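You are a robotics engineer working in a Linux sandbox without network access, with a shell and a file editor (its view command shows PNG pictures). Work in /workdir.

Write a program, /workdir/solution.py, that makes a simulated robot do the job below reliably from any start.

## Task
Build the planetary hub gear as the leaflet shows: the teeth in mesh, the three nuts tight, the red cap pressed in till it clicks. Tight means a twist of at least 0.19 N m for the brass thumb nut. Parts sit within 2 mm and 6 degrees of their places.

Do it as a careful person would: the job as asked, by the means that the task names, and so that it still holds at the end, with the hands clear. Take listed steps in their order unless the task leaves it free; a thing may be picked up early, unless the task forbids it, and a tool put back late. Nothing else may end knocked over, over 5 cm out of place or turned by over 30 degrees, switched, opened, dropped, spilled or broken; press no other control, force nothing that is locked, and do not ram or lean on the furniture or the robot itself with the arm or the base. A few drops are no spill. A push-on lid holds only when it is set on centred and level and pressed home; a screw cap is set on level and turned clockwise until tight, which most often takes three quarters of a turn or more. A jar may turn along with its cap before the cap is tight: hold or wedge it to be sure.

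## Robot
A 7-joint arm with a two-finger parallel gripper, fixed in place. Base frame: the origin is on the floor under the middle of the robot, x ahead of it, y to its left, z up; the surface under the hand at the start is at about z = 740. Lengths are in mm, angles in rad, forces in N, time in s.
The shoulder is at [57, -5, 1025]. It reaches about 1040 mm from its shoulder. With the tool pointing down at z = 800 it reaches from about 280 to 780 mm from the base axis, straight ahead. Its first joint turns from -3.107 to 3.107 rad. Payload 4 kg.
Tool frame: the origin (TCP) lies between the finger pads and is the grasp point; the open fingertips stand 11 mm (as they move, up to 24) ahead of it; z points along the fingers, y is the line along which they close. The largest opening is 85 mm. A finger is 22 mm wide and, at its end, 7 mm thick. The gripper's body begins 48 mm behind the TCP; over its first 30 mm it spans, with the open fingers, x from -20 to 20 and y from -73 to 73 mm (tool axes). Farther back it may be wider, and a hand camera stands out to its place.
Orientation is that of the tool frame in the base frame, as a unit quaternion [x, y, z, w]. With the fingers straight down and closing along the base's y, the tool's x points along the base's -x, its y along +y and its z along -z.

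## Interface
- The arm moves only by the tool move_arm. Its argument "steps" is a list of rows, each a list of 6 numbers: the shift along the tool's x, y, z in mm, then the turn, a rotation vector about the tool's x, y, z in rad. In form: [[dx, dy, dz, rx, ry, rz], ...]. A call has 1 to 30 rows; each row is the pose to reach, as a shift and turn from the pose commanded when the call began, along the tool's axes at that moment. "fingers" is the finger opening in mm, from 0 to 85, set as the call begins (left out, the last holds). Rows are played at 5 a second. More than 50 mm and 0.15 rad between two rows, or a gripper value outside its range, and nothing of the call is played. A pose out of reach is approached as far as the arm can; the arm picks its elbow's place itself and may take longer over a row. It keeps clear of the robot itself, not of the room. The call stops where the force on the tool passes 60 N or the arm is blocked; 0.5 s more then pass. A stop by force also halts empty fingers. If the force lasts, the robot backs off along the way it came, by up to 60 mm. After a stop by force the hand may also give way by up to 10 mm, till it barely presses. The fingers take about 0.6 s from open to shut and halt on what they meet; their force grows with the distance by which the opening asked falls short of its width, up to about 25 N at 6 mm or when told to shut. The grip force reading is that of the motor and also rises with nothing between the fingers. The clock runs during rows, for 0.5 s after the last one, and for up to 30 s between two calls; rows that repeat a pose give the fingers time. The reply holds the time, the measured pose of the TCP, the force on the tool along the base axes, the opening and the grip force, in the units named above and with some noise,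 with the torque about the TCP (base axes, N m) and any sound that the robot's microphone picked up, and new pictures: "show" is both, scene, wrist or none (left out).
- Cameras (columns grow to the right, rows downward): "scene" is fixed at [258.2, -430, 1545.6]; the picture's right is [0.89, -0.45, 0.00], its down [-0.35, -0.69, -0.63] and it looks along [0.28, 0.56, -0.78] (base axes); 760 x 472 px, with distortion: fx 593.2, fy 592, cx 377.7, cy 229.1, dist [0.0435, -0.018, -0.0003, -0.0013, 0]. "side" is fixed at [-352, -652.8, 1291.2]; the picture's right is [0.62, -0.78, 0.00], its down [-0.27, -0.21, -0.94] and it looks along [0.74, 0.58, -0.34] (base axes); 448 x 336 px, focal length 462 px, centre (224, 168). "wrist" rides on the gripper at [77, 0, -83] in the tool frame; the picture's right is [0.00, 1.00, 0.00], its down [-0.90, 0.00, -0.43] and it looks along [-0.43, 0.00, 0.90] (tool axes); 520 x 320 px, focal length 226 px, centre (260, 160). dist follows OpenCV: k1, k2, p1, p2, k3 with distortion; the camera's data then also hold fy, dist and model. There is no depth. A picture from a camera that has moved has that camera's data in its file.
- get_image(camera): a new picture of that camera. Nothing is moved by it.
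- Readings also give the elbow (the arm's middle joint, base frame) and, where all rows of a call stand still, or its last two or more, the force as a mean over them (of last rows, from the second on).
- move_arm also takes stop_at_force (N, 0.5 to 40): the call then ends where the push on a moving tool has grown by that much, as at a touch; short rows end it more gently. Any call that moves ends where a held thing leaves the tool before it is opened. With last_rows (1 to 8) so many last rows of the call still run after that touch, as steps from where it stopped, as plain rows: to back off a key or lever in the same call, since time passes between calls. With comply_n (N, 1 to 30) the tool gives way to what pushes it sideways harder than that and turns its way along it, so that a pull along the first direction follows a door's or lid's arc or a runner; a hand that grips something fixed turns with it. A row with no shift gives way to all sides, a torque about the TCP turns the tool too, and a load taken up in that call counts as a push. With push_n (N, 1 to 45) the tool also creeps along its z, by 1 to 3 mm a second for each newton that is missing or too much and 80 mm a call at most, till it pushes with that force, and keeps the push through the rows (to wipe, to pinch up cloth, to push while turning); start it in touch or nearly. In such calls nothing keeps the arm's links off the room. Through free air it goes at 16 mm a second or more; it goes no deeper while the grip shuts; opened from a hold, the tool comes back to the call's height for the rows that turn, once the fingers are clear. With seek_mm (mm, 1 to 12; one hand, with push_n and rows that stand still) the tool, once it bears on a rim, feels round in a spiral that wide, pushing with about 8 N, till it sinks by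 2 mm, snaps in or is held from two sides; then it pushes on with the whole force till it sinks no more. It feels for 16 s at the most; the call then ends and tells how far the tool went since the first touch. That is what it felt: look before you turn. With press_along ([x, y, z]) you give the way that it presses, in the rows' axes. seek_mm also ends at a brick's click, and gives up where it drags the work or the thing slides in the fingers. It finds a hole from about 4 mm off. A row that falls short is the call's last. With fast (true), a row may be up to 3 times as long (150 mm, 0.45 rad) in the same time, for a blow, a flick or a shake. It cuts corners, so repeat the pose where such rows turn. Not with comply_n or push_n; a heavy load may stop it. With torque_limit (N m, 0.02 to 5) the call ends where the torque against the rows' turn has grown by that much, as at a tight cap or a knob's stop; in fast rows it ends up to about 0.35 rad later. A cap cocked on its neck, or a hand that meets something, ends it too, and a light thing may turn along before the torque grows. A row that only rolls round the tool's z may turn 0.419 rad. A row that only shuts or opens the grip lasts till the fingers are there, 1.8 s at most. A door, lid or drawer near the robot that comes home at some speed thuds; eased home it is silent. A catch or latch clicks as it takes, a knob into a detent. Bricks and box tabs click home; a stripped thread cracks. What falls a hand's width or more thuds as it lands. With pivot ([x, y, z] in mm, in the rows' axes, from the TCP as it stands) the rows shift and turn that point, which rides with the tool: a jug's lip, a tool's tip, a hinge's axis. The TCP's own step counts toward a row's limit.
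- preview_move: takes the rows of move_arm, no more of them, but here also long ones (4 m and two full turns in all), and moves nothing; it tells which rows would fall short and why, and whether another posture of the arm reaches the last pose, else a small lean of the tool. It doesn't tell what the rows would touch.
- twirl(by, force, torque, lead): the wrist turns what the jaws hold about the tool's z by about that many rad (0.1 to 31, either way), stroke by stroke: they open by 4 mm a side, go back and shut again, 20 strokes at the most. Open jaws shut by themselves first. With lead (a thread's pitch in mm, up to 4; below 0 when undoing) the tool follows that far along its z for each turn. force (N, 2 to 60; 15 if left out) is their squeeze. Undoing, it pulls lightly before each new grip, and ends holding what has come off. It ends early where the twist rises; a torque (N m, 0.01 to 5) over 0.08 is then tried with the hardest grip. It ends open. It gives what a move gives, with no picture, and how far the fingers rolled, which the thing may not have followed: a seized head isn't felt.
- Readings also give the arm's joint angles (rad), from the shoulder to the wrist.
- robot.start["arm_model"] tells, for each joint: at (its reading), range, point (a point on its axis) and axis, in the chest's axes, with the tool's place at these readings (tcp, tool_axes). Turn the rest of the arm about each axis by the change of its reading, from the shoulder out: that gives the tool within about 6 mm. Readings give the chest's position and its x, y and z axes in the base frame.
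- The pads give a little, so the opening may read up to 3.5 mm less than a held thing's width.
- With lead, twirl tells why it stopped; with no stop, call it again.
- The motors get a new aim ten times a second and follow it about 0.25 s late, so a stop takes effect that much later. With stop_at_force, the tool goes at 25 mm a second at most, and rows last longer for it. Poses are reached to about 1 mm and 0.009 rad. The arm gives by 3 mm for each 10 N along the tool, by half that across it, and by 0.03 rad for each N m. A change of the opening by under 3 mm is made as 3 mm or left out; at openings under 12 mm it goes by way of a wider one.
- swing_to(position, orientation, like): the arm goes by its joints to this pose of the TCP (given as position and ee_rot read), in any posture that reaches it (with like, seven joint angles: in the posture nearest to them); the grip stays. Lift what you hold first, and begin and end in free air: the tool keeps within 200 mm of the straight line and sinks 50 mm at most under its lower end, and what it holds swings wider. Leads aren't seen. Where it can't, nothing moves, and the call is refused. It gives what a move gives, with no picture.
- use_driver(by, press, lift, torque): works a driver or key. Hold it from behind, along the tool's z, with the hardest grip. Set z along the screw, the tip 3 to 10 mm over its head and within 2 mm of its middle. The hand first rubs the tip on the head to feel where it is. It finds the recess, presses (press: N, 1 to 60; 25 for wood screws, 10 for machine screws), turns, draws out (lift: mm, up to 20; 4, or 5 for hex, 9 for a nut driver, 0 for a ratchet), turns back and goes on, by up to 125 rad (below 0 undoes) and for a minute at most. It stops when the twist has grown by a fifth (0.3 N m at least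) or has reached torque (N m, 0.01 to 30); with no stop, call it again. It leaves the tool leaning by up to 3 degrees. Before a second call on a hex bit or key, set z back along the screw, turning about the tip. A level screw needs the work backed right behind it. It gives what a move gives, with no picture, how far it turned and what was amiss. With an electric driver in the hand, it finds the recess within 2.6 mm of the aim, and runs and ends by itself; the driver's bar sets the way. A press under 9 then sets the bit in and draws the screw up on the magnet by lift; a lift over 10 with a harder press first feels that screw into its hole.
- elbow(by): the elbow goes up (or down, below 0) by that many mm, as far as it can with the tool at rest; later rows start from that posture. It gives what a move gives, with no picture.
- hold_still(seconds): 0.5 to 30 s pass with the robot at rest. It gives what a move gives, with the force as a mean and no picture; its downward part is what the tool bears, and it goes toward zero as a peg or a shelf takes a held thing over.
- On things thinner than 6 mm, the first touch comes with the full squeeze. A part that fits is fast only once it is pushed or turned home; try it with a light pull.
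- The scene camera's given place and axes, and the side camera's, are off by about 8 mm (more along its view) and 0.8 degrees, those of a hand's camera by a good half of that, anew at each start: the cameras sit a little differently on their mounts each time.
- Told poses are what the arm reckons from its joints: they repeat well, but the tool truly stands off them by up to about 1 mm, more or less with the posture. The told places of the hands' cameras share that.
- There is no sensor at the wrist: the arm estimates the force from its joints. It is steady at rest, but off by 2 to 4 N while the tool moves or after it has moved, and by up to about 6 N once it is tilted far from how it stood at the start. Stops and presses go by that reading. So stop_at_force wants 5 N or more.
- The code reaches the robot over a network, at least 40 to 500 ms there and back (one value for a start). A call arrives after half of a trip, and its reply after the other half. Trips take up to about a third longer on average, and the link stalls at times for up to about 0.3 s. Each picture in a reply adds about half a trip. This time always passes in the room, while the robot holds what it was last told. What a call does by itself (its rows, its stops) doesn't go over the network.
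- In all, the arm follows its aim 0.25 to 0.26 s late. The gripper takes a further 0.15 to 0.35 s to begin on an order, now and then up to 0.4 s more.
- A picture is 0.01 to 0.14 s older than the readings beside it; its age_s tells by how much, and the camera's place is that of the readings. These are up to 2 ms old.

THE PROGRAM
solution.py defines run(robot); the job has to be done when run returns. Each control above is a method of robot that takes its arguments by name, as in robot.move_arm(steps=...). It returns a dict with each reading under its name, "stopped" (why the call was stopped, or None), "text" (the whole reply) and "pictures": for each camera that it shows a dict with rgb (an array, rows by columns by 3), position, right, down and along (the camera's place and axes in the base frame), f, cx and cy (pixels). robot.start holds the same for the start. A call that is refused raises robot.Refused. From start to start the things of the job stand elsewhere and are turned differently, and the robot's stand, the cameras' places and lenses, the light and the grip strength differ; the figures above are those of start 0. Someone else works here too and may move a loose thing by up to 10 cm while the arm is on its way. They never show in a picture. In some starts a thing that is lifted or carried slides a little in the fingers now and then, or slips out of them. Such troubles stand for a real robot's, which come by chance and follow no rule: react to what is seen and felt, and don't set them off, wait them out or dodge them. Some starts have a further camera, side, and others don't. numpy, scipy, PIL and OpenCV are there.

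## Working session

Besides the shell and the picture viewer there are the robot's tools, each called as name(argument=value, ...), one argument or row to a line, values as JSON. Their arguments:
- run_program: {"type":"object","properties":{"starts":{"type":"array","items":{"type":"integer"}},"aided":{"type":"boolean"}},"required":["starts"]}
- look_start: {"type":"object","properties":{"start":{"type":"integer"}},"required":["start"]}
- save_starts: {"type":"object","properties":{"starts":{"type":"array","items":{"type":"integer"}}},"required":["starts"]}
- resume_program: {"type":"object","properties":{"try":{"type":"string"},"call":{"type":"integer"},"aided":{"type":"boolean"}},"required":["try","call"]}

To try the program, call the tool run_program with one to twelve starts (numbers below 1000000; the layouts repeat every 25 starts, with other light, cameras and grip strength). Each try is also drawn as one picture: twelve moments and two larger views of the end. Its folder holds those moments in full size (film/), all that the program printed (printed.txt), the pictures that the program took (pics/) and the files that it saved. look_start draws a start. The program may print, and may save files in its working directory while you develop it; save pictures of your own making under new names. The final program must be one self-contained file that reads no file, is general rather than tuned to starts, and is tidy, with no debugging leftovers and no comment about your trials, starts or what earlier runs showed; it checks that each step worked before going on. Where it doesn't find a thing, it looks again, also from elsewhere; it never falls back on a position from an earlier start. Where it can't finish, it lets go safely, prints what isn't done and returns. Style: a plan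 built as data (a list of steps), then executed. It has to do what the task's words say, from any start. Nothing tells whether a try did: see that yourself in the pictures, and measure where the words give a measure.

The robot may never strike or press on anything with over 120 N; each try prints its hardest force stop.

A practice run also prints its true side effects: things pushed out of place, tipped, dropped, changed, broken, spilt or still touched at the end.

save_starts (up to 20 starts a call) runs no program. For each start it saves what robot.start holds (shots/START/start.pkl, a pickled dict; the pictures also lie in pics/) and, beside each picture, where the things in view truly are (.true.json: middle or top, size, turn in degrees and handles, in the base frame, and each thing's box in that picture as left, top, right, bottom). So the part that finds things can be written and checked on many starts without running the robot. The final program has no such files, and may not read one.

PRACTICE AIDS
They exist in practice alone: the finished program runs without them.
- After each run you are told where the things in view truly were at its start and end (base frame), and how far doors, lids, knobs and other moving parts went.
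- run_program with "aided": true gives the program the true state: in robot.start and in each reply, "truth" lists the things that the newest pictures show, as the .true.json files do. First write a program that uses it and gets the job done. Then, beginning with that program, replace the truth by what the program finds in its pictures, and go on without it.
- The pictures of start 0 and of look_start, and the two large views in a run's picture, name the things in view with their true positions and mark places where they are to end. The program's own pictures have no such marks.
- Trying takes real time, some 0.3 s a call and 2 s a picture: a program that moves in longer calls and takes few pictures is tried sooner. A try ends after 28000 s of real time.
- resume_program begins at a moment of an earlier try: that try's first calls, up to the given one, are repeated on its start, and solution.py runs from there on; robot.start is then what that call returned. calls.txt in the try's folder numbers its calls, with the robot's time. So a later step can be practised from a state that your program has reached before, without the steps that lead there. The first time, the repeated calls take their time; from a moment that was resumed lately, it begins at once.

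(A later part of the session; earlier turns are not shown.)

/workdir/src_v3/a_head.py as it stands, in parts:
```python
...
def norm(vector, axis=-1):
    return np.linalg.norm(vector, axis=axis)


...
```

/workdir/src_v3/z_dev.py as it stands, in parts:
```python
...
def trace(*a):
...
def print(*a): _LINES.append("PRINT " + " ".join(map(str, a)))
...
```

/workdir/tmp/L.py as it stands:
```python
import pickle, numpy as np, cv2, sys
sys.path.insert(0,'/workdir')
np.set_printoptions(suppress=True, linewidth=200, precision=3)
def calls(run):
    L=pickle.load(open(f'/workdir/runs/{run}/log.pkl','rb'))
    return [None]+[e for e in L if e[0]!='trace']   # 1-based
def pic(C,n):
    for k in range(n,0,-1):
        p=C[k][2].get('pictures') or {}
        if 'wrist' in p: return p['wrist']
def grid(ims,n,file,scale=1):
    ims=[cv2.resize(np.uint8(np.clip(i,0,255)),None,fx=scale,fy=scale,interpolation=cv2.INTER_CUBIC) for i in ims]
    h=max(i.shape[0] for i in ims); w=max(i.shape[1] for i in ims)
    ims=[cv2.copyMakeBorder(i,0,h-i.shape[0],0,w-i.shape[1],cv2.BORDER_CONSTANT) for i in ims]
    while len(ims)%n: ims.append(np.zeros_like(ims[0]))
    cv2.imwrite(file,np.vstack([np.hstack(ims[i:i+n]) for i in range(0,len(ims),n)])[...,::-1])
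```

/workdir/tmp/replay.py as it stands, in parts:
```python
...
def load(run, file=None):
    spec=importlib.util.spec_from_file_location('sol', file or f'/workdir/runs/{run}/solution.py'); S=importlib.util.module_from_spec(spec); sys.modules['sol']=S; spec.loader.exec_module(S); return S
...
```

run_program(
  starts=[0,1,3,4,6,8,9,12,15,17,18,19],
  aided=true,
)

```text
start 0: the program ran to its end; ended at 553 s after 356 calls; force stops 0; side effects: none; picture: runs/019_start0/film.png
truly, at the start (base frame, mm): planet carrier middle [511.0, 132.0, 768.0], turned -166.0 degrees; black ring gear middle [698.0, 246.0, 749.0], turned 121.0 degrees; planet pin middle [528.0, 345.0, 766.0], turned -94.0 degrees; planet gear middle [641.0, -91.0, 752.0], turned 18.0 degrees; planet pin middle [526.0, 301.0, 766.0], turned -94.0 degrees; planet gear middle [396.0, -101.0, 752.0], turned 76.0 degrees; planet pin middle [523.0, 258.0, 766.0], turned -94.0 degrees; planet gear middle [749.0, 79.0, 752.0], turned -56.0 degrees; bronze thrust washer middle [552.0, -5.0, 756.0], turned -97.0 degrees; bronze thrust washer middle [547.0, -51.0, 756.0], turned -97.0 degrees; bronze thrust washer middle [541.0, -96.0, 756.0], turned -97.0 degrees; bronze thrust washer middle [535.0, -142.0, 756.0], turned -97.0 degrees; sun gear middle [460.0, -47.0, 752.0], turned -65.0 degrees; blue carrier cover middle [538.0, 534.0, 749.0], turned 93.0 degrees; brass thumb nut middle [366.0, 42.0, 751.0], turned -156.0 degrees; brass thumb nut middle [611.0, -243.0, 751.0], turned -176.0 degrees
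truly, at the end (base frame, mm): planet carrier middle [511.0, 132.0, 768.0], turned -166.0 degrees; black ring gear middle [698.0, 246.0, 749.0], turned 121.0 degrees; planet pin middle [528.0, 345.0, 766.0], turned -94.0 degrees; planet gear middle [641.0, -91.0, 752.0], turned 18.0 degrees; planet pin middle [526.0, 301.0, 766.0], turned -94.0 degrees; planet gear middle [396.0, -101.0, 752.0], turned 76.0 degrees; planet pin middle [523.0, 258.0, 766.0], turned -94.0 degrees; planet gear middle [749.0, 79.0, 752.0], turned -56.0 degrees; bronze thrust washer middle [552.0, -5.0, 756.0], turned -97.0 degrees; bronze thrust washer middle [650.0, -10.0, 741.0], turned -91.0 degrees; bronze thrust washer middle [541.0, -96.0, 756.0], turned -97.0 degrees; bronze thrust washer middle [535.0, -142.0, 756.0], turned -97.0 degrees; sun gear middle [460.0, -47.0, 752.0], turned -65.0 degrees; blue carrier cover middle [538.0, 534.0, 749.0], turned 93.0 degrees; brass thumb nut middle [366.0, 42.0, 751.0], turned -156.0 degrees; brass thumb nut middle [611.0, -243.0, 751.0], turned -176.0 degrees
[] 0 troubles [351] PINCH {'lean': 0.45, 'press': 16, 'close': 24.0, 'back': 2.0, 'opening': 2

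start 1: the program ran to its end; ended at 659 s after 368 calls; force stops 0; side effects: none; picture: runs/019_start1/film.png
truly, at the start (base frame, mm): planet carrier middle [658.0, 232.0, 768.0], turned 34.0 degrees; black ring gear middle [721.0, 420.0, 749.0], turned -90.0 degrees; planet pin middle [545.0, 467.0, 766.0], turned -76.0 degrees; planet gear middle [656.0, -33.0, 752.0], turned 15.0 degrees; planet pin middle [556.0, 424.0, 766.0], turned -76.0 degrees; planet gear middle [592.0, 45.0, 752.0], turned -96.0 degrees; planet pin middle [567.0, 382.0, 766.0], turned -76.0 degrees; planet gear middle [758.0, -23.0, 752.0], turned 170.0 degrees; bronze thrust washer middle [525.0, 86.0, 756.0], turned -90.0 degrees; bronze thrust washer middle [525.0, 40.0, 756.0], turned -90.0 degrees; bronze thrust washer middle [525.0, -6.0, 756.0], turned -90.0 degrees; bronze thrust washer middle [525.0, -52.0, 756.0], turned -90.0 degrees; sun gear middle [688.0, 58.0, 752.0], turned 153.0 degrees; blue carrier cover middle [544.0, 623.0, 749.0], turned -58.0 degrees; brass thumb nut middle [488.0, 218.0, 751.0], turned 48.0 degrees; brass thumb nut middle [421.0, 136.0, 751.0], turned -109.0 degrees
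truly, at the end (base frame, mm): planet carrier middle [658.0, 232.0, 768.0], turned 34.0 degrees; black ring gear middle [721.0, 420.0, 749.0], turned -90.0 degrees; planet pin middle [545.0, 467.0, 766.0], turned -76.0 degrees; planet gear middle [656.0, -33.0, 752.0], turned 15.0 degrees; planet pin middle [556.0, 424.0, 766.0], turned -76.0 degrees; planet gear middle [592.0, 45.0, 752.0], turned -96.0 degrees; planet pin middle [567.0, 382.0, 766.0], turned -76.0 degrees; planet gear middle [758.0, -23.0, 752.0], turned 170.0 degrees; bronze thrust washer middle [525.0, 86.0, 756.0], turned -90.0 degrees; bronze thrust washer middle [610.0, -110.0, 741.0], turned 133.0 degrees; bronze thrust washer middle [525.0, -6.0, 756.0], turned -90.0 degrees; bronze thrust washer middle [525.0, -52.0, 756.0], turned -90.0 degrees; sun gear middle [688.0, 58.0, 752.0], turned 153.0 degrees; blue carrier cover middle [544.0, 623.0, 749.0], turned -58.0 degrees; brass thumb nut middle [488.0, 218.0, 751.0], turned 48.0 degrees; brass thumb nut middle [421.0, 136.0, 751.0], turned -109.0 degrees
[] 0 troubles [363] PINCH {'lean': 0.45, 'press': 6, 'close': 21.5, 'back': 3.0, 'opening': 28

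start 3: the program ran to its end; ended at 515 s after 325 calls; force stops 1, the hardest at 60 N; side effects: none; picture: runs/019_start3/film.png
truly, at the start (base frame, mm): planet carrier middle [663.0, 237.0, 768.0], turned 99.0 degrees; black ring gear middle [654.0, 412.0, 749.0], turned -78.0 degrees; planet pin middle [487.0, 359.0, 766.0], turned -76.0 degrees; planet gear middle [774.0, 81.0, 752.0], turned -102.0 degrees; planet pin middle [498.0, 316.0, 766.0], turned -76.0 degrees; planet gear middle [681.0, 68.0, 752.0], turned -48.0 degrees; planet pin middle [509.0, 273.0, 766.0], turned -76.0 degrees; planet gear middle [705.0, -201.0, 752.0], turned -101.0 degrees; bronze thrust washer middle [492.0, 120.0, 756.0], turned -100.0 degrees; bronze thrust washer middle [485.0, 75.0, 756.0], turned -100.0 degrees; bronze thrust washer middle [477.0, 30.0, 756.0], turned -100.0 degrees; bronze thrust washer middle [470.0, -16.0, 756.0], turned -100.0 degrees; sun gear middle [687.0, -112.0, 752.0], turned 1.0 degrees; blue carrier cover middle [459.0, 621.0, 749.0], turned -132.0 degrees; brass thumb nut middle [635.0, -20.0, 751.0], turned 128.0 degrees; brass thumb nut middle [501.0, 209.0, 751.0], turned -125.0 degrees
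truly, at the end (base frame, mm): planet carrier middle [663.0, 237.0, 768.0], turned 99.0 degrees; black ring gear middle [654.0, 412.0, 749.0], turned -78.0 degrees; planet pin middle [487.0, 359.0, 766.0], turned -76.0 degrees; planet gear middle [774.0, 81.0, 752.0], turned -102.0 degrees; planet pin middle [498.0, 316.0, 766.0], turned -76.0 degrees; planet gear middle [681.0, 68.0, 752.0], turned -48.0 degrees; planet pin middle [509.0, 273.0, 766.0], turned -76.0 degrees; planet gear middle [705.0, -201.0, 752.0], turned -101.0 degrees; bronze thrust washer middle [433.0, 193.0, 741.0], turned -59.0 degrees; bronze thrust washer middle [485.0, 75.0, 756.0], turned -100.0 degrees; bronze thrust washer middle [477.0, 30.0, 756.0], turned -100.0 degrees; bronze thrust washer middle [470.0, -16.0, 756.0], turned -100.0 degrees; sun gear middle [687.0, -112.0, 752.0], turned 1.0 degrees; blue carrier cover middle [459.0, 621.0, 749.0], turned -132.0 degrees; brass thumb nut middle [635.0, -20.0, 751.0], turned 128.0 degrees; brass thumb nut middle [501.0, 209.0, 751.0], turned -125.0 degrees
[] 0 troubles [322] PINCH {'lean': 0.3, 'press': 6, 'close': 21.5, 'back': 2.0, 'opening': 32.

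start 4: the program ran to its end; ended at 605 s after 332 calls; force stops 0; side effects: none; picture: runs/019_start4/film.png
truly, at the start (base frame, mm): planet carrier middle [602.0, 274.0, 768.0], turned -88.0 degrees; black ring gear middle [645.0, 515.0, 749.0], turned 91.0 degrees; planet pin middle [489.0, 507.0, 766.0], turned -61.0 degrees; planet gear middle [334.0, 81.0, 752.0], turned -107.0 degrees; planet pin middle [511.0, 468.0, 766.0], turned -61.0 degrees; planet gear middle [631.0, 401.0, 752.0], turned -179.0 degrees; planet pin middle [532.0, 430.0, 766.0], turned -61.0 degrees; planet gear middle [755.0, 0.0, 752.0], turned 126.0 degrees; bronze thrust washer middle [520.0, 156.0, 756.0], turned -84.0 degrees; bronze thrust washer middle [525.0, 110.0, 756.0], turned -84.0 degrees; bronze thrust washer middle [529.0, 65.0, 756.0], turned -84.0 degrees; bronze thrust washer middle [533.0, 19.0, 756.0], turned -84.0 degrees; sun gear middle [607.0, 13.0, 752.0], turned 59.0 degrees; blue carrier cover middle [703.0, 678.0, 749.0], turned -160.0 degrees; brass thumb nut middle [715.0, -71.0, 751.0], turned -41.0 degrees; brass thumb nut middle [452.0, 23.0, 751.0], turned -10.0 degrees
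truly, at the end (base frame, mm): planet carrier middle [602.0, 274.0, 768.0], turned -88.0 degrees; black ring gear middle [645.0, 515.0, 749.0], turned 91.0 degrees; planet pin middle [489.0, 507.0, 766.0], turned -61.0 degrees; planet gear middle [334.0, 81.0, 752.0], turned -107.0 degrees; planet pin middle [511.0, 468.0, 766.0], turned -61.0 degrees; planet gear middle [631.0, 401.0, 752.0], turned -179.0 degrees; planet pin middle [532.0, 430.0, 766.0], turned -61.0 degrees; planet gear middle [755.0, 0.0, 752.0], turned 126.0 degrees; bronze thrust washer middle [520.0, 156.0, 756.0], turned -84.0 degrees; bronze thrust washer middle [432.0, 137.0, 741.0], turned 82.0 degrees; bronze thrust washer middle [529.0, 65.0, 756.0], turned -84.0 degrees; bronze thrust washer middle [533.0, 19.0, 756.0], turned -84.0 degrees; sun gear middle [607.0, 13.0, 752.0], turned 59.0 degrees; blue carrier cover middle [703.0, 678.0, 749.0], turned -160.0 degrees; brass thumb nut middle [715.0, -71.0, 751.0], turned -41.0 degrees; brass thumb nut middle [452.0, 23.0, 751.0], turned -10.0 degrees
[] 0 troubles [329] PINCH {'lean': 0.45, 'press': 6, 'close': 24.0, 'back': 3.0, 'opening': 32

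start 6: the program ran to its end; ended at 590 s after 360 calls; force stops 0; side effects: none; picture: runs/019_start6/film.png
truly, at the start (base frame, mm): planet carrier middle [612.0, 189.0, 768.0], turned -85.0 degrees; black ring gear middle [677.0, 357.0, 749.0], turned 102.0 degrees; planet pin middle [485.0, 318.0, 766.0], turned -113.0 degrees; planet gear middle [746.0, 12.0, 752.0], turned -38.0 degrees; planet pin middle [468.0, 278.0, 766.0], turned -113.0 degrees; planet gear middle [581.0, -187.0, 752.0], turned 123.0 degrees; planet pin middle [451.0, 237.0, 766.0], turned -113.0 degrees; planet gear middle [386.0, 165.0, 752.0], turned 11.0 degrees; bronze thrust washer middle [476.0, 50.0, 756.0], turned -84.0 degrees; bronze thrust washer middle [480.0, 4.0, 756.0], turned -84.0 degrees; bronze thrust washer middle [485.0, -42.0, 756.0], turned -84.0 degrees; bronze thrust washer middle [489.0, -88.0, 756.0], turned -84.0 degrees; sun gear middle [695.0, -110.0, 752.0], turned -32.0 degrees; blue carrier cover middle [571.0, 650.0, 749.0], turned 103.0 degrees; brass thumb nut middle [720.0, 240.0, 751.0], turned 180.0 degrees; brass thumb nut middle [663.0, 36.0, 751.0], turned -77.0 degrees
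truly, at the end (base frame, mm): planet carrier middle [612.0, 189.0, 768.0], turned -85.0 degrees; black ring gear middle [677.0, 357.0, 749.0], turned 102.0 degrees; planet pin middle [485.0, 318.0, 766.0], turned -113.0 degrees; planet gear middle [746.0, 12.0, 752.0], turned -38.0 degrees; planet pin middle [468.0, 278.0, 766.0], turned -113.0 degrees; planet gear middle [581.0, -187.0, 752.0], turned 123.0 degrees; planet pin middle [451.0, 237.0, 766.0], turned -113.0 degrees; planet gear middle [386.0, 165.0, 752.0], turned 11.0 degrees; bronze thrust washer middle [575.0, 53.0, 741.0], turned -97.0 degrees; bronze thrust washer middle [480.0, 4.0, 756.0], turned -84.0 degrees; bronze thrust washer middle [485.0, -42.0, 756.0], turned -84.0 degrees; bronze thrust washer middle [489.0, -88.0, 756.0], turned -84.0 degrees; sun gear middle [695.0, -110.0, 752.0], turned -32.0 degrees; blue carrier cover middle [571.0, 650.0, 749.0], turned 103.0 degrees; brass thumb nut middle [720.0, 240.0, 751.0], turned 180.0 degrees; brass thumb nut middle [663.0, 36.0, 751.0], turned -77.0 degrees
[] 0 troubles [357] PINCH {'lean': 0.6, 'press': 16, 'close': 21.5, 'back': 3.0, 'opening': 28

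start 8: the program ran to its end; ended at 549 s after 330 calls; force stops 0; side effects: none; picture: runs/019_start8/film.png
truly, at the start (base frame, mm): planet carrier middle [582.0, 243.0, 768.0], turned -92.0 degrees; black ring gear middle [677.0, 430.0, 749.0], turned 1.0 degrees; planet pin middle [406.0, 408.0, 766.0], turned -57.0 degrees; planet gear middle [649.0, -69.0, 752.0], turned 155.0 degrees; planet pin middle [430.0, 371.0, 766.0], turned -57.0 degrees; planet gear middle [652.0, 41.0, 752.0], turned -148.0 degrees; planet pin middle [453.0, 334.0, 766.0], turned -57.0 degrees; planet gear middle [777.0, 25.0, 752.0], turned -171.0 degrees; bronze thrust washer middle [572.0, 121.0, 756.0], turned -103.0 degrees; bronze thrust washer middle [562.0, 76.0, 756.0], turned -103.0 degrees; bronze thrust washer middle [552.0, 31.0, 756.0], turned -103.0 degrees; bronze thrust washer middle [541.0, -14.0, 756.0], turned -103.0 degrees; sun gear middle [650.0, -182.0, 752.0], turned -10.0 degrees; blue carrier cover middle [404.0, 519.0, 749.0], turned -73.0 degrees; brass thumb nut middle [745.0, 205.0, 751.0], turned -161.0 degrees; brass thumb nut middle [441.0, 232.0, 751.0], turned -36.0 degrees
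truly, at the end (base frame, mm): planet carrier middle [582.0, 243.0, 768.0], turned -92.0 degrees; black ring gear middle [677.0, 430.0, 749.0], turned 1.0 degrees; planet pin middle [406.0, 408.0, 766.0], turned -57.0 degrees; planet gear middle [649.0, -69.0, 752.0], turned 155.0 degrees; planet pin middle [430.0, 371.0, 766.0], turned -57.0 degrees; planet gear middle [652.0, 41.0, 752.0], turned -148.0 degrees; planet pin middle [453.0, 334.0, 766.0], turned -57.0 degrees; planet gear middle [777.0, 25.0, 752.0], turned -171.0 degrees; bronze thrust washer middle [572.0, 121.0, 756.0], turned -103.0 degrees; bronze thrust washer middle [562.0, 76.0, 756.0], turned -103.0 degrees; bronze thrust washer middle [552.0, 31.0, 756.0], turned -103.0 degrees; bronze thrust washer middle [482.0, 32.0, 741.0], turned -81.0 degrees; sun gear middle [650.0, -182.0, 752.0], turned -10.0 degrees; blue carrier cover middle [404.0, 519.0, 749.0], turned -73.0 degrees; brass thumb nut middle [745.0, 205.0, 751.0], turned -161.0 degrees; brass thumb nut middle [441.0, 232.0, 751.0], turned -36.0 degrees
[] 0 troubles [327] PINCH {'lean': 0.45, 'press': 30, 'close': 24.0, 'back': 3.0, 'opening': 2

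start 9: the program ran to its end; ended at 596 s after 341 calls; force stops 0; side effects: none; picture: runs/019_start9/film.png
truly, at the start (base frame, mm): planet carrier middle [575.0, 103.0, 768.0], turned -87.0 degrees; black ring gear middle [717.0, 341.0, 749.0], turned 159.0 degrees; planet pin middle [587.0, 320.0, 766.0], turned -102.0 degrees; planet gear middle [387.0, 90.0, 752.0], turned 168.0 degrees; planet pin middle [577.0, 277.0, 766.0], turned -102.0 degrees; planet gear middle [347.0, -107.0, 752.0], turned 111.0 degrees; planet pin middle [568.0, 234.0, 766.0], turned -102.0 degrees; planet gear middle [335.0, -17.0, 752.0], turned -180.0 degrees; bronze thrust washer middle [547.0, -50.0, 756.0], turned -86.0 degrees; bronze thrust washer middle [550.0, -95.0, 756.0], turned -86.0 degrees; bronze thrust washer middle [554.0, -141.0, 756.0], turned -86.0 degrees; bronze thrust washer middle [557.0, -187.0, 756.0], turned -86.0 degrees; sun gear middle [653.0, -239.0, 752.0], turned 100.0 degrees; blue carrier cover middle [665.0, 550.0, 749.0], turned 49.0 degrees; brass thumb nut middle [721.0, 82.0, 751.0], turned -130.0 degrees; brass thumb nut middle [768.0, -94.0, 751.0], turned 19.0 degrees
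truly, at the end (base frame, mm): planet carrier middle [575.0, 103.0, 768.0], turned -87.0 degrees; black ring gear middle [717.0, 341.0, 749.0], turned 159.0 degrees; planet pin middle [587.0, 320.0, 766.0], turned -102.0 degrees; planet gear middle [387.0, 90.0, 752.0], turned 168.0 degrees; planet pin middle [577.0, 277.0, 766.0], turned -102.0 degrees; planet gear middle [347.0, -107.0, 752.0], turned 111.0 degrees; planet pin middle [568.0, 234.0, 766.0], turned -102.0 degrees; planet gear middle [335.0, -17.0, 752.0], turned -180.0 degrees; bronze thrust washer middle [662.0, -102.0, 741.0], turned -6.0 degrees; bronze thrust washer middle [550.0, -95.0, 756.0], turned -86.0 degrees; bronze thrust washer middle [554.0, -141.0, 756.0], turned -86.0 degrees; bronze thrust washer middle [557.0, -187.0, 756.0], turned -86.0 degrees; sun gear middle [653.0, -239.0, 752.0], turned 100.0 degrees; blue carrier cover middle [665.0, 550.0, 749.0], turned 49.0 degrees; brass thumb nut middle [721.0, 82.0, 751.0], turned -130.0 degrees; brass thumb nut middle [768.0, -94.0, 751.0], turned 19.0 degrees
[] 0 troubles [339] reaim [1.8 1.7 9.9] 0.03 [-0.3, -1.3, -1.9]

start 12: the program ran to its end; ended at 557 s after 331 calls; force stops 0; side effects: none; picture: runs/019_start12/film.png
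truly, at the start (base frame, mm): planet carrier middle [465.0, 318.0, 768.0], turned 21.0 degrees; black ring gear middle [721.0, 413.0, 749.0], turned -5.0 degrees; planet pin middle [564.0, 546.0, 766.0], turned -78.0 degrees; planet gear middle [656.0, 28.0, 752.0], turned -91.0 degrees; planet pin middle [573.0, 503.0, 766.0], turned -78.0 degrees; planet gear middle [691.0, -35.0, 752.0], turned -19.0 degrees; planet pin middle [582.0, 460.0, 766.0], turned -78.0 degrees; planet gear middle [627.0, 134.0, 752.0], turned 31.0 degrees; bronze thrust washer middle [507.0, 169.0, 756.0], turned -91.0 degrees; bronze thrust washer middle [506.0, 123.0, 756.0], turned -91.0 degrees; bronze thrust washer middle [506.0, 77.0, 756.0], turned -91.0 degrees; bronze thrust washer middle [505.0, 31.0, 756.0], turned -91.0 degrees; sun gear middle [711.0, 171.0, 752.0], turned -133.0 degrees; blue carrier cover middle [544.0, 709.0, 749.0], turned 49.0 degrees; brass thumb nut middle [835.0, 11.0, 751.0], turned 118.0 degrees; brass thumb nut middle [672.0, 252.0, 751.0], turned 107.0 degrees
truly, at the end (base frame, mm): planet carrier middle [465.0, 318.0, 768.0], turned 21.0 degrees; black ring gear middle [721.0, 413.0, 749.0], turned -5.0 degrees; planet pin middle [564.0, 546.0, 766.0], turned -78.0 degrees; planet gear middle [656.0, 28.0, 752.0], turned -91.0 degrees; planet pin middle [573.0, 503.0, 766.0], turned -78.0 degrees; planet gear middle [691.0, -35.0, 752.0], turned -19.0 degrees; planet pin middle [582.0, 460.0, 766.0], turned -78.0 degrees; planet gear middle [627.0, 134.0, 752.0], turned 31.0 degrees; bronze thrust washer middle [507.0, 169.0, 756.0], turned -91.0 degrees; bronze thrust washer middle [421.0, 173.0, 741.0], turned -60.0 degrees; bronze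 thrust washer middle [506.0, 77.0, 756.0], turned -91.0 degrees; bronze thrust washer middle [505.0, 31.0, 756.0], turned -91.0 degrees; sun gear middle [711.0, 171.0, 752.0], turned -133.0 degrees; blue carrier cover middle [544.0, 709.0, 749.0], turned 49.0 degrees; brass thumb nut middle [835.0, 11.0, 751.0], turned 118.0 degrees; brass thumb nut middle [672.0, 252.0, 751.0], turned 107.0 degrees
[] 0 troubles [328] PINCH {'lean': 0.6, 'press': 16, 'close': 21.5, 'back': 3.0, 'opening': 28

start 15: the program ran to its end; ended at 362 s after 217 calls; force stops 0; side effects: none; picture: runs/019_start15/film.png
truly, at the start (base frame, mm): planet carrier middle [470.0, 221.0, 768.0], turned 170.0 degrees; black ring gear middle [688.0, 441.0, 749.0], turned 79.0 degrees; planet pin middle [540.0, 441.0, 766.0], turned -106.0 degrees; planet gear middle [612.0, 272.0, 752.0], turned -166.0 degrees; planet pin middle [528.0, 399.0, 766.0], turned -106.0 degrees; planet gear middle [612.0, -166.0, 752.0], turned 141.0 degrees; planet pin middle [516.0, 356.0, 766.0], turned -106.0 degrees; planet gear middle [334.0, -10.0, 752.0], turned -73.0 degrees; bronze thrust washer middle [551.0, 99.0, 756.0], turned -87.0 degrees; bronze thrust washer middle [554.0, 53.0, 756.0], turned -87.0 degrees; bronze thrust washer middle [556.0, 7.0, 756.0], turned -87.0 degrees; bronze thrust washer middle [558.0, -39.0, 756.0], turned -87.0 degrees; sun gear middle [699.0, 66.0, 752.0], turned 105.0 degrees; blue carrier cover middle [417.0, 500.0, 749.0], turned -76.0 degrees; brass thumb nut middle [774.0, 218.0, 751.0], turned 160.0 degrees; brass thumb nut middle [705.0, 175.0, 751.0], turned 136.0 degrees
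truly, at the end (base frame, mm): 
[] 0 troubles [217] CRASH Traceback (most recent call last): |   File "solution.py", line 1803

start 17: the program ran to its end; ended at 593 s after 360 calls; force stops 0; side effects: none; picture: runs/019_start17/film.png
truly, at the start (base frame, mm): planet carrier middle [605.0, 170.0, 768.0], turned -84.0 degrees; black ring gear middle [718.0, 380.0, 749.0], turned -95.0 degrees; planet pin middle [578.0, 386.0, 766.0], turned -115.0 degrees; planet gear middle [725.0, 268.0, 752.0], turned -90.0 degrees; planet pin middle [559.0, 346.0, 766.0], turned -115.0 degrees; planet gear middle [428.0, 132.0, 752.0], turned -85.0 degrees; planet pin middle [541.0, 306.0, 766.0], turned -115.0 degrees; planet gear middle [604.0, -151.0, 752.0], turned 169.0 degrees; bronze thrust washer middle [480.0, -11.0, 756.0], turned -71.0 degrees; bronze thrust washer middle [495.0, -54.0, 756.0], turned -71.0 degrees; bronze thrust washer middle [510.0, -98.0, 756.0], turned -71.0 degrees; bronze thrust washer middle [524.0, -142.0, 756.0], turned -71.0 degrees; sun gear middle [736.0, 95.0, 752.0], turned -145.0 degrees; blue carrier cover middle [661.0, 550.0, 749.0], turned 16.0 degrees; brass thumb nut middle [699.0, -53.0, 751.0], turned 49.0 degrees; brass thumb nut middle [746.0, -198.0, 751.0], turned -171.0 degrees
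truly, at the end (base frame, mm): planet carrier middle [605.0, 170.0, 768.0], turned -84.0 degrees; black ring gear middle [718.0, 380.0, 749.0], turned -95.0 degrees; planet gear middle [725.0, 268.0, 752.0], turned -90.0 degrees; planet gear middle [428.0, 132.0, 752.0], turned -85.0 degrees; planet pin middle [541.0, 306.0, 766.0], turned -115.0 degrees; planet gear middle [604.0, -151.0, 752.0], turned 169.0 degrees; bronze thrust washer middle [614.0, -48.0, 741.0], turned -80.0 degrees; bronze thrust washer middle [495.0, -54.0, 756.0], turned -71.0 degrees; bronze thrust washer middle [510.0, -98.0, 756.0], turned -71.0 degrees; bronze thrust washer middle [524.0, -142.0, 756.0], turned -71.0 degrees; sun gear middle [736.0, 95.0, 752.0], turned -145.0 degrees; blue carrier cover middle [661.0, 550.0, 749.0], turned 16.0 degrees; brass thumb nut middle [699.0, -53.0, 751.0], turned 49.0 degrees; brass thumb nut middle [746.0, -198.0, 751.0], turned -171.0 degrees; brass thumb nut middle [542.0, -276.0, 751.0], turned 158.0 degrees; red hub cap middle [616.0, 37.0, 749.0], turned 151.0 degrees
[] 0 troubles [358] reaim [ 2.2 -3.7 10.8] 0.009 [-0.9, 0.7, -0.2]

start 18: the program ran to its end; ended at 555 s after 358 calls; force stops 0; side effects: none; picture: runs/019_start18/film.png
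truly, at the start (base frame, mm): planet carrier middle [690.0, 292.0, 768.0], turned 98.0 degrees; black ring gear middle [657.0, 450.0, 749.0], turned -90.0 degrees; planet pin middle [484.0, 428.0, 766.0], turned -109.0 degrees; planet gear middle [535.0, -158.0, 752.0], turned 60.0 degrees; planet pin middle [469.0, 386.0, 766.0], turned -109.0 degrees; planet gear middle [605.0, 170.0, 752.0], turned 91.0 degrees; planet pin middle [455.0, 345.0, 766.0], turned -109.0 degrees; planet gear middle [727.0, -113.0, 752.0], turned -140.0 degrees; bronze thrust washer middle [525.0, 218.0, 756.0], turned -86.0 degrees; bronze thrust washer middle [528.0, 172.0, 756.0], turned -86.0 degrees; bronze thrust washer middle [531.0, 126.0, 756.0], turned -86.0 degrees; bronze thrust washer middle [534.0, 80.0, 756.0], turned -86.0 degrees; sun gear middle [382.0, 137.0, 752.0], turned 166.0 degrees; blue carrier cover middle [799.0, 584.0, 749.0], turned 98.0 degrees; brass thumb nut middle [457.0, -21.0, 751.0], turned -18.0 degrees; brass thumb nut middle [606.0, -20.0, 751.0], turned -175.0 degrees
truly, at the end (base frame, mm): planet carrier middle [664.0, 281.0, 768.0], turned 101.0 degrees; black ring gear middle [657.0, 450.0, 749.0], turned -90.0 degrees; planet pin middle [484.0, 428.0, 766.0], turned -109.0 degrees; planet gear middle [535.0, -158.0, 752.0], turned 60.0 degrees; planet pin middle [469.0, 386.0, 766.0], turned -109.0 degrees; planet gear middle [605.0, 170.0, 752.0], turned 91.0 degrees; planet pin middle [455.0, 345.0, 766.0], turned -109.0 degrees; planet gear middle [727.0, -113.0, 752.0], turned -140.0 degrees; bronze thrust washer middle [531.0, 311.0, 741.0], turned -44.0 degrees; bronze thrust washer middle [528.0, 172.0, 756.0], turned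 -86.0 degrees; bronze thrust washer middle [531.0, 126.0, 756.0], turned -86.0 degrees; bronze thrust washer middle [534.0, 80.0, 756.0], turned -86.0 degrees; sun gear middle [382.0, 137.0, 752.0], turned 166.0 degrees; blue carrier cover middle [799.0, 584.0, 749.0], turned 98.0 degrees; brass thumb nut middle [457.0, -21.0, 751.0], turned -18.0 degrees; brass thumb nut middle [606.0, -20.0, 751.0], turned -175.0 degrees
[] 0 troubles [355] PINCH {'lean': 0.3, 'press': 30, 'close': 0.0, 'back': 2.0, 'opening': 32.

start 19: the program ran to its end; ended at 565 s after 350 calls; force stops 0; side effects: none; picture: runs/019_start19/film.png
truly, at the start (base frame, mm): planet carrier middle [697.0, 155.0, 768.0], turned 77.0 degrees; black ring gear middle [715.0, 358.0, 749.0], turned -28.0 degrees; planet pin middle [549.0, 278.0, 766.0], turned -100.0 degrees; planet gear middle [431.0, -107.0, 752.0], turned 98.0 degrees; planet pin middle [542.0, 234.0, 766.0], turned -100.0 degrees; planet gear middle [534.0, 70.0, 752.0], turned 79.0 degrees; planet pin middle [535.0, 191.0, 766.0], turned -100.0 degrees; planet gear middle [409.0, 19.0, 752.0], turned -126.0 degrees; bronze thrust washer middle [507.0, -47.0, 756.0], turned -88.0 degrees; bronze thrust washer middle [508.0, -93.0, 756.0], turned -88.0 degrees; bronze thrust washer middle [510.0, -139.0, 756.0], turned -88.0 degrees; bronze thrust washer middle [511.0, -185.0, 756.0], turned -88.0 degrees; sun gear middle [681.0, 30.0, 752.0], turned 179.0 degrees; blue carrier cover middle [523.0, 440.0, 749.0], turned 173.0 degrees; brass thumb nut middle [763.0, -233.0, 751.0], turned -90.0 degrees; brass thumb nut middle [590.0, -154.0, 751.0], turned -137.0 degrees
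truly, at the end (base frame, mm): planet carrier middle [697.0, 155.0, 768.0], turned 77.0 degrees; black ring gear middle [715.0, 358.0, 749.0], turned -28.0 degrees; planet pin middle [549.0, 278.0, 766.0], turned -100.0 degrees; planet gear middle [431.0, -107.0, 752.0], turned 98.0 degrees; planet pin middle [542.0, 234.0, 766.0], turned -100.0 degrees; planet gear middle [534.0, 70.0, 752.0], turned 79.0 degrees; planet pin middle [535.0, 191.0, 766.0], turned -100.0 degrees; planet gear middle [409.0, 19.0, 752.0], turned -126.0 degrees; bronze thrust washer middle [590.0, 11.0, 741.0], turned -72.0 degrees; bronze thrust washer middle [508.0, -93.0, 756.0], turned -88.0 degrees; bronze thrust washer middle [510.0, -139.0, 756.0], turned -88.0 degrees; bronze thrust washer middle [511.0, -185.0, 756.0], turned -88.0 degrees; sun gear middle [681.0, 30.0, 752.0], turned 179.0 degrees; blue carrier cover middle [523.0, 440.0, 749.0], turned 173.0 degrees; brass thumb nut middle [763.0, -233.0, 751.0], turned -90.0 degrees; brass thumb nut middle [590.0, -154.0, 751.0], turned -137.0 degrees
[] 0 troubles [347] PINCH {'lean': 0.45, 'press': 6, 'close': 0.0, 'back': 3.0, 'opening': 32.
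```

```bash
cd /workdir; grep -H "calib" runs/019_*/trace.txt | sed 's/runs.019_//;s/.trace.txt//' | cut -c1-150; cat > tmp/p3.py <<'E'
import glob,sys,collections,numpy as np
rows=[]
for f in sorted(glob.glob(f'runs/{sys.argv[1]}_*/trace.txt')):
    for l in open(f):
        if 'PINCH' in l and 'CRASH' not in l:
            d=eval(l.split('PINCH ')[1]); d['run']=f.split('/')[1]; d['e']=round((d['err']+d['off']-d['back'])); rows.append(d)
print(len(rows))
def tab(keys,sel=lambda d:True):
    g=collections.defaultdict(list)
    for d in filter(sel,rows): g[tuple(d[k] for k in keys)].append(d)
    print(keys,'  '.join(f"{k if len(k)>1 else k[0]}: {sum(d['up']>5 for d in g[k])}/{len(g[k])}" for k in sorted(g)))
for k in 'lean press close back opening slow e run'.split(): tab([k])
tab(['lean','press']);tab(['close','press']);tab(['lean','close']);tab(['opening','close']);tab(['lean','back'])
print('held after lift but lost on carry',sum(d['g1']>20 and d['g2']>23 and d['up']<5 for d in rows),'lost on closing',sum(d['g1']<20 for d in rows),'far moves',[(d['moved'],d['press'],d['lean'],d['close']) for d in rows if abs(d['moved'])>12])
E
python3 tmp/p3.py 019; tail -3 runs/019_start15/trace.txt | cut -c1-330; grep -B1 -A2 "60 N" runs/019_start3/trace.txt | cut -c1-300
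```

```text
start0:[37] calib [ -1.57   -2.055   9.621  -0.012  -0.005   0.001 510.961 131.723   0.774  -0.343   0.178] 739.7 0.086 [6.51 7.34 0.01]
start1:[36] calib [ -3.288   2.312   8.043   0.006   0.      0.    658.2   231.616   0.069  -0.26    0.153] 740.2 0.086 [9.53 9.38 0.04]
start12:[36] calib [  1.546  -0.337   5.389   0.003   0.009   0.    464.647 318.251   1.936  -0.092   0.055] 739.7 0.083 [5.94 6.59 0.01]
start15:[36] calib [  3.19   -0.551   4.185  -0.007   0.001   0.    469.319 219.894   0.348  -0.745   0.42 ] 739.4 0.095 [8.41 5.45 0.  ]
start17:[36] calib [ -2.444  -1.356   0.528  -0.008   0.008  -0.002 604.816 169.51    0.103   0.033  -0.001] 739.4 0.072 [1.83 2.31 0.  ]
start18:[36] calib [  2.398  -3.714   2.782  -0.001   0.005  -0.01  689.537 292.026   1.195  -0.445   0.293] 739.8 0.086 [5.69 8.67 0.  ]
start19:[36] calib [ -1.39   -2.502  -4.341   0.     -0.003   0.005 696.985 155.18    0.816  -0.535   0.252] 740.0 0.083 [5.78 6.54 0.  ]
start3:[36] calib [  0.671  -4.483   6.325  -0.004  -0.001   0.002 662.419 235.387   1.198  -0.425   0.22 ] 739.2 0.083 [3.79 5.77 0.03]
start4:[36] calib [  4.291  -0.863  -1.781  -0.007   0.007  -0.007 602.38  274.601   0.038  -0.169   0.234] 740.1 0.071 [11.01  7.7   0.  ]
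start6:[36] calib [  2.17   -0.443  -0.509   0.003  -0.001  -0.009 611.056 188.836   0.083  -0.099   0.149] 739.2 0.071 [3.63 3.01 0.  ]
start8:[36] calib [  1.072  -2.008  -5.117  -0.001   0.003   0.002 581.558 242.542   2.049  -0.463   0.32 ] 739.5 0.098 [4.61 6.53 0.  ]
start9:[36] calib [  2.299   2.224   2.044  -0.001   0.001   0.005 574.815 102.693   0.061  -0.554   0.223] 739.7 0.079 [6.84 6.06 0.  ]
348
['lean'] 0.3: 35/117  0.45: 31/128  0.6: 17/103
['press'] 6: 23/101  16: 30/119  30: 30/128
['close'] 0.0: 29/110  21.5: 22/103  24.0: 32/135
['back'] 1.0: 32/114  2.0: 32/123  3.0: 19/111
['opening'] 28.5: 44/157  32.0: 39/191
['slow'] 0: 44/173  1: 39/175
['e'] -5: 0/2  -4: 2/11  -3: 5/36  -2: 20/80  -1: 19/97  0: 25/68  1: 9/36  2: 2/12  3: 0/3  4: 0/2  5: 1/1
['run'] 019_start0: 13/30  019_start1: 17/30  019_start12: 3/30  019_start15: 2/18  019_start17: 11/30  019_start18: 8/30  019_start19: 9/30  019_start3: 1/30  019_start4: 2/30  019_start6: 12/30  019_start8: 1/30  019_start9: 4/30
['lean', 'press'] (0.3, 6): 10/26  (0.3, 16): 14/46  (0.3, 30): 11/45  (0.45, 6): 8/41  (0.45, 16): 10/45  (0.45, 30): 13/42  (0.6, 6): 5/34  (0.6, 16): 6/28  (0.6, 30): 6/41
['close', 'press'] (0.0, 6): 16/41  (0.0, 16): 8/35  (0.0, 30): 5/34  (21.5, 6): 4/27  (21.5, 16): 11/40  (21.5, 30): 7/36  (24.0, 6): 3/33  (24.0, 16): 11/44  (24.0, 30): 18/58
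['lean', 'close'] (0.3, 0.0): 12/36  (0.3, 21.5): 11/42  (0.3, 24.0): 12/39  (0.45, 0.0): 9/37  (0.45, 21.5): 7/31  (0.45, 24.0): 15/60  (0.6, 0.0): 8/37  (0.6, 21.5): 4/30  (0.6, 24.0): 5/36
['opening', 'close'] (28.5, 0.0): 16/46  (28.5, 21.5): 15/58  (28.5, 24.0): 13/53  (32.0, 0.0): 13/64  (32.0, 21.5): 7/45  (32.0, 24.0): 19/82
['lean', 'back'] (0.3, 1.0): 15/51  (0.3, 2.0): 9/33  (0.3, 3.0): 11/33  (0.45, 1.0): 13/38  (0.45, 2.0): 15/49  (0.45, 3.0): 3/41  (0.6, 1.0): 4/25  (0.6, 2.0): 8/41  (0.6, 3.0): 5/37
held after lift but lost on carry 14 lost on closing 169 far moves [(18.0, 6, 0.6, 21.5), (26.7, 16, 0.3, 21.5), (-39.3, 6, 0.45, 0.0)]
[203] PINCH {'lean': 0.45, 'press': 30, 'close': 0.0, 'back': 1.0, 'opening': 28.5, 'slow': 0, 'err': -0.43, 'off': -0.1, 'touched': True, 'z0': 0.6, 'z1': 0.8, 'f0': 21.2, 'f1': 22.0, 'g1': 25.3, 'gf': 32.2, 'g2': 0.0, 'up': 1.6, 'tilt': 180, 'moved': 0.3}
[212] PINCH {'lean': 0.3, 'press': 6, 'close': 0.0, 'back': 2.0, 'opening': 28.5, 'slow': 0, 'err': -1.07, 'off': 0.42, 'touched': True, 'z0': 0.5, 'z1': 0.8, 'f0': 3.1, 'f1': 3.2, 'g1': 24.8, 'gf': 33.7, 'g2': 24.8, 'up': 15.6, 'tilt': 179, 'moved': -1.0}
[217] CRASH Traceback (most recent call last): |   File "solution.py", line 1803, in run |     _run(_Spy(robot)) |     ~~~~^^^^^^^^^^^^^ |   File "solution.py", line 1835, in _run |     true = where(xy)[0] |            ~~~~~^^^^ |   File "solution.py", line 1820, in where |     t = min(t, key=lambda x: norm(np.array(x["centre"][
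[163] PINCH {'lean': 0.6, 'press': 16, 'close': 0.0, 'back': 3.0, 'opening': 32.0, 'slow': 1, 'err': -0.88, 'off': -0.79, 'touched': True, 'z0': 0.8, 'z1': 2.6, 'f0': 11.5, 'f1': 17.2, 'g1': 1.3, 'gf': 2.2, 'g2': 1.7, 'up': 1.8, 'tilt': 0, 'moved': -1.0}
[169] STOPPED stopped in row 1: the force on the tool passed its limit at 60 N (the readings are from after the stop); the commanded pose is now the measured one [424.6, 174.8, 766.7]
[172] PINCH {'lean': 0.45, 'press': 30, 'close': 24.0, 'back': 2.0, 'opening': 32.0, 'slow': 1, 'err': -0.79, 'off': -0.41, 'touched': True, 'z0': 0.6, 'z1': 2.7, 'f0': 23.6, 'f1': 3.2, 'g1': 0.0, 'gf': 36.5, 'g2': 0.0, 'up': 1.8, 'tilt': 0, 'moved': 2.1}
[174] reaim [ 0.2 -1.1  9.3] 0.004 [1.3, 2.9, 1.8]
```

```bash
cd /workdir && cat > tmp/p4.py <<'E'
from L import *
import glob,collections
from scipy.spatial.transform import Rotation as R
rows=[]
for f in sorted(glob.glob('runs/01[89]_*/log.pkl')):
    L=pickle.load(open(f,'rb')); last=[]
    for e in L:
        if e[0]!='trace': last.append(e); continue
        if 'PINCH' in e[1] and 'CRASH' not in e[1]:
            d=eval(e[1].split('PINCH ')[1]); d['run']=f.split('/')[1]
            k=max(i for i,c in enumerate(last) if 'stop_at_force' in c[1])
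            look=[c for c in last[:k] if 'show' in c[1]][-1]
            for name,c in (('t',last[k]),('p',last[k+1]),('c',last[k+2])):
                ax=R.from_quat(c[2]['ee_rot']).as_matrix(); d['roll'+name]=ax[2,1]*26
            c=last[k+1]; ax=R.from_quat(c[2]['ee_rot']).as_matrix(); p=np.array(c[2]['position'])
            w=min((np.array(t['centre']) for t in look[2]['truth'] if t['name'].endswith('thrust washer')),key=lambda w:np.linalg.norm(w[:2]-p[:2]))
            d['side']=(w-p)@ax[:,1]; d['yawoff']=(np.arctan2(ax[0,1],-ax[1,1])-np.arctan2(p[1],p[0]-60)+np.pi)%(2*np.pi)-np.pi
            d['gap0']=c[2]['finger_gap']; d['fy']=np.array(c[2]['contact_force'])@ax[:,1]; d['ok']=d['up']>5
            d['e']=d['err']+d['off']-d['back']
            rows.append(d); last=[]
pickle.dump(rows,open('tmp/pinch.pkl','wb'))
def tab(key,bins,sel=lambda d:d['lean']>=0.3):
    v=[d for d in rows if sel(d)]; x=np.array([key(d) for d in v]); ok=np.array([d['ok'] for d in v])
    print('  '.join(f"[{a},{b}) {ok[(x>=a)&(x<b)].sum()}/{((x>=a)&(x<b)).sum()}" for a,b in zip(bins,bins[1:])))
for n,k,b in (('yawoff',lambda d:abs(d['yawoff']),[0,.15,.35,.9,2]),('rollp',lambda d:abs(d['rollp']),[0,.03,.06,.1,.2,.4,3]),('side',lambda d:abs(d['side']),[0,.4,.8,1.2,2,3,9]),('z0',lambda d:d['z0'],[-1,0,.3,.6,1,1.5,5]),('gap0',lambda d:d['gap0'],[20,28,29.5,31.5,33,40]),('fy',lambda d:abs(d['fy']),[0,.5,1,2,4,20]),('e',lambda d:d['e'],[-6,-3,-2,-1,0,1,2,6])):
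    print(n,end=' '); tab(k,b)
for run in sorted({d['run'] for d in rows},key=lambda r:(r[9:],r)):
    v=[d for d in rows if d['run']==run and d['lean']>=0.3]
    print(run,f"{sum(d['ok'] for d in v)}/{len(v)}",*[f"{k} {np.mean([d[k] for d in v]):.2f}±{np.std([d[k] for d in v]):.2f}" for k in ('yawoff','rollp','side','z0','e')],'gf',max(d['gf'] for d in v))
E
python3 tmp/p4.py
```

```text
yawoff [0,0.15) 43/166  [0.15,0.35) 82/194  [0.35,0.9) 4/36  [0.9,2) 0/94
rollp [0,0.03) 75/249  [0.03,0.06) 26/149  [0.06,0.1) 20/72  [0.1,0.2) 8/20  [0.2,0.4) 0/0  [0.4,3) 0/0
side [0,0.4) 65/244  [0.4,0.8) 43/159  [0.8,1.2) 8/53  [1.2,2) 7/24  [2,3) 1/4  [3,9) 5/6
z0 [-1,0) 7/20  [0,0.3) 42/140  [0.3,0.6) 57/198  [0.6,1) 17/95  [1,1.5) 4/24  [1.5,5) 2/13
gap0 [20,28) 2/13  [28,29.5) 35/130  [29.5,31.5) 42/143  [31.5,33) 46/195  [33,40) 4/9
fy [0,0.5) 33/123  [0.5,1) 35/120  [1,2) 48/167  [2,4) 13/77  [4,20) 0/3
e [-6,-3) 5/37  [-3,-2) 16/85  [-2,-1) 38/131  [-1,0) 34/124  [0,1) 27/67  [1,2) 6/32  [2,6) 3/13
018_start0 2/8 yawoff 0.02±0.16 rollp -0.00±0.03 side -0.25±0.35 z0 0.29±0.13 e -0.45±1.52 gf 24.3
019_start0 13/30 yawoff -0.05±0.17 rollp -0.00±0.04 side 0.06±0.53 z0 0.41±0.09 e -0.14±1.12 gf 24.7
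018_start1 4/16 yawoff -0.02±0.19 rollp -0.01±0.03 side -0.10±0.48 z0 0.29±0.10 e -0.86±1.55 gf 21.7
019_start1 17/30 yawoff 0.03±0.18 rollp 0.00±0.06 side 0.09±2.35 z0 -0.04±0.10 e -0.74±1.82 gf 21.8
018_start12 2/7 yawoff -0.02±0.20 rollp 0.05±0.04 side -0.07±0.26 z0 0.66±0.07 e -2.15±1.26 gf 24.4
019_start12 3/30 yawoff 0.95±0.37 rollp 0.02±0.03 side -0.09±0.80 z0 0.29±0.12 e -1.26±1.22 gf 25.2
018_start15 5/11 yawoff 0.09±0.18 rollp 0.02±0.03 side -0.76±0.51 z0 0.80±0.07 e -1.50±1.12 gf 33.9
019_start15 2/18 yawoff 0.86±0.39 rollp 0.01±0.05 side -0.05±0.68 z0 0.64±0.11 e -1.96±0.92 gf 33.7
018_start17 1/8 yawoff -0.00±0.20 rollp 0.00±0.04 side -0.41±0.42 z0 0.55±0.09 e -0.96±1.65 gf 33.9
019_start17 11/30 yawoff 0.01±0.18 rollp 0.00±0.05 side -0.12±0.36 z0 0.46±0.13 e -0.64±1.39 gf 36.0
018_start18 5/10 yawoff 0.01±0.19 rollp 0.01±0.05 side -0.07±0.34 z0 0.41±0.10 e -1.26±1.15 gf 28.8
019_start18 8/30 yawoff 0.00±0.17 rollp -0.00±0.05 side 0.15±0.50 z0 0.32±0.12 e -0.03±1.24 gf 28.7
018_start19 2/14 yawoff 0.01±0.17 rollp -0.00±0.04 side -0.38±0.38 z0 0.31±0.13 e -1.12±1.57 gf 34.7
019_start19 9/30 yawoff 0.06±0.15 rollp 0.01±0.03 side 0.32±0.44 z0 0.19±0.11 e -0.29±1.24 gf 34.9
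018_start3 5/15 yawoff -0.03±0.16 rollp -0.01±0.04 side -0.85±0.37 z0 0.85±0.11 e -1.39±1.75 gf 44.8
019_start3 1/30 yawoff 0.95±0.32 rollp 0.01±0.05 side 0.07±0.71 z0 0.66±0.11 e -2.59±1.17 gf 45.2
018_start4 6/10 yawoff 0.01±0.22 rollp 0.02±0.06 side 0.10±0.39 z0 0.30±0.15 e -1.07±1.03 gf 29.9
019_start4 2/30 yawoff 0.89±0.21 rollp 0.03±0.05 side -0.67±0.48 z0 0.07±0.12 e -1.46±1.03 gf 30.0
018_start6 7/19 yawoff 0.05±0.16 rollp 0.02±0.04 side 0.31±0.46 z0 0.18±0.11 e -1.19±1.81 gf 19.9
019_start6 12/30 yawoff -0.04±0.20 rollp -0.02±0.04 side 0.13±0.40 z0 0.36±0.11 e -1.26±1.12 gf 20.4
018_start8 5/10 yawoff -0.04±0.18 rollp -0.01±0.04 side -0.55±0.71 z0 1.50±0.41 e -1.81±1.34 gf 34.6
019_start8 1/30 yawoff 0.98±0.29 rollp 0.03±0.04 side -0.15±0.71 z0 1.25±0.30 e -1.66±0.80 gf 37.2
018_start9 2/14 yawoff 0.03±0.15 rollp 0.01±0.05 side -0.45±0.27 z0 0.16±0.14 e -1.08±1.47 gf 39.4
019_start9 4/30 yawoff 0.00±0.16 rollp 0.01±0.05 side -0.37±0.46 z0 0.25±0.11 e 0.24±1.29 gf 42.2
```

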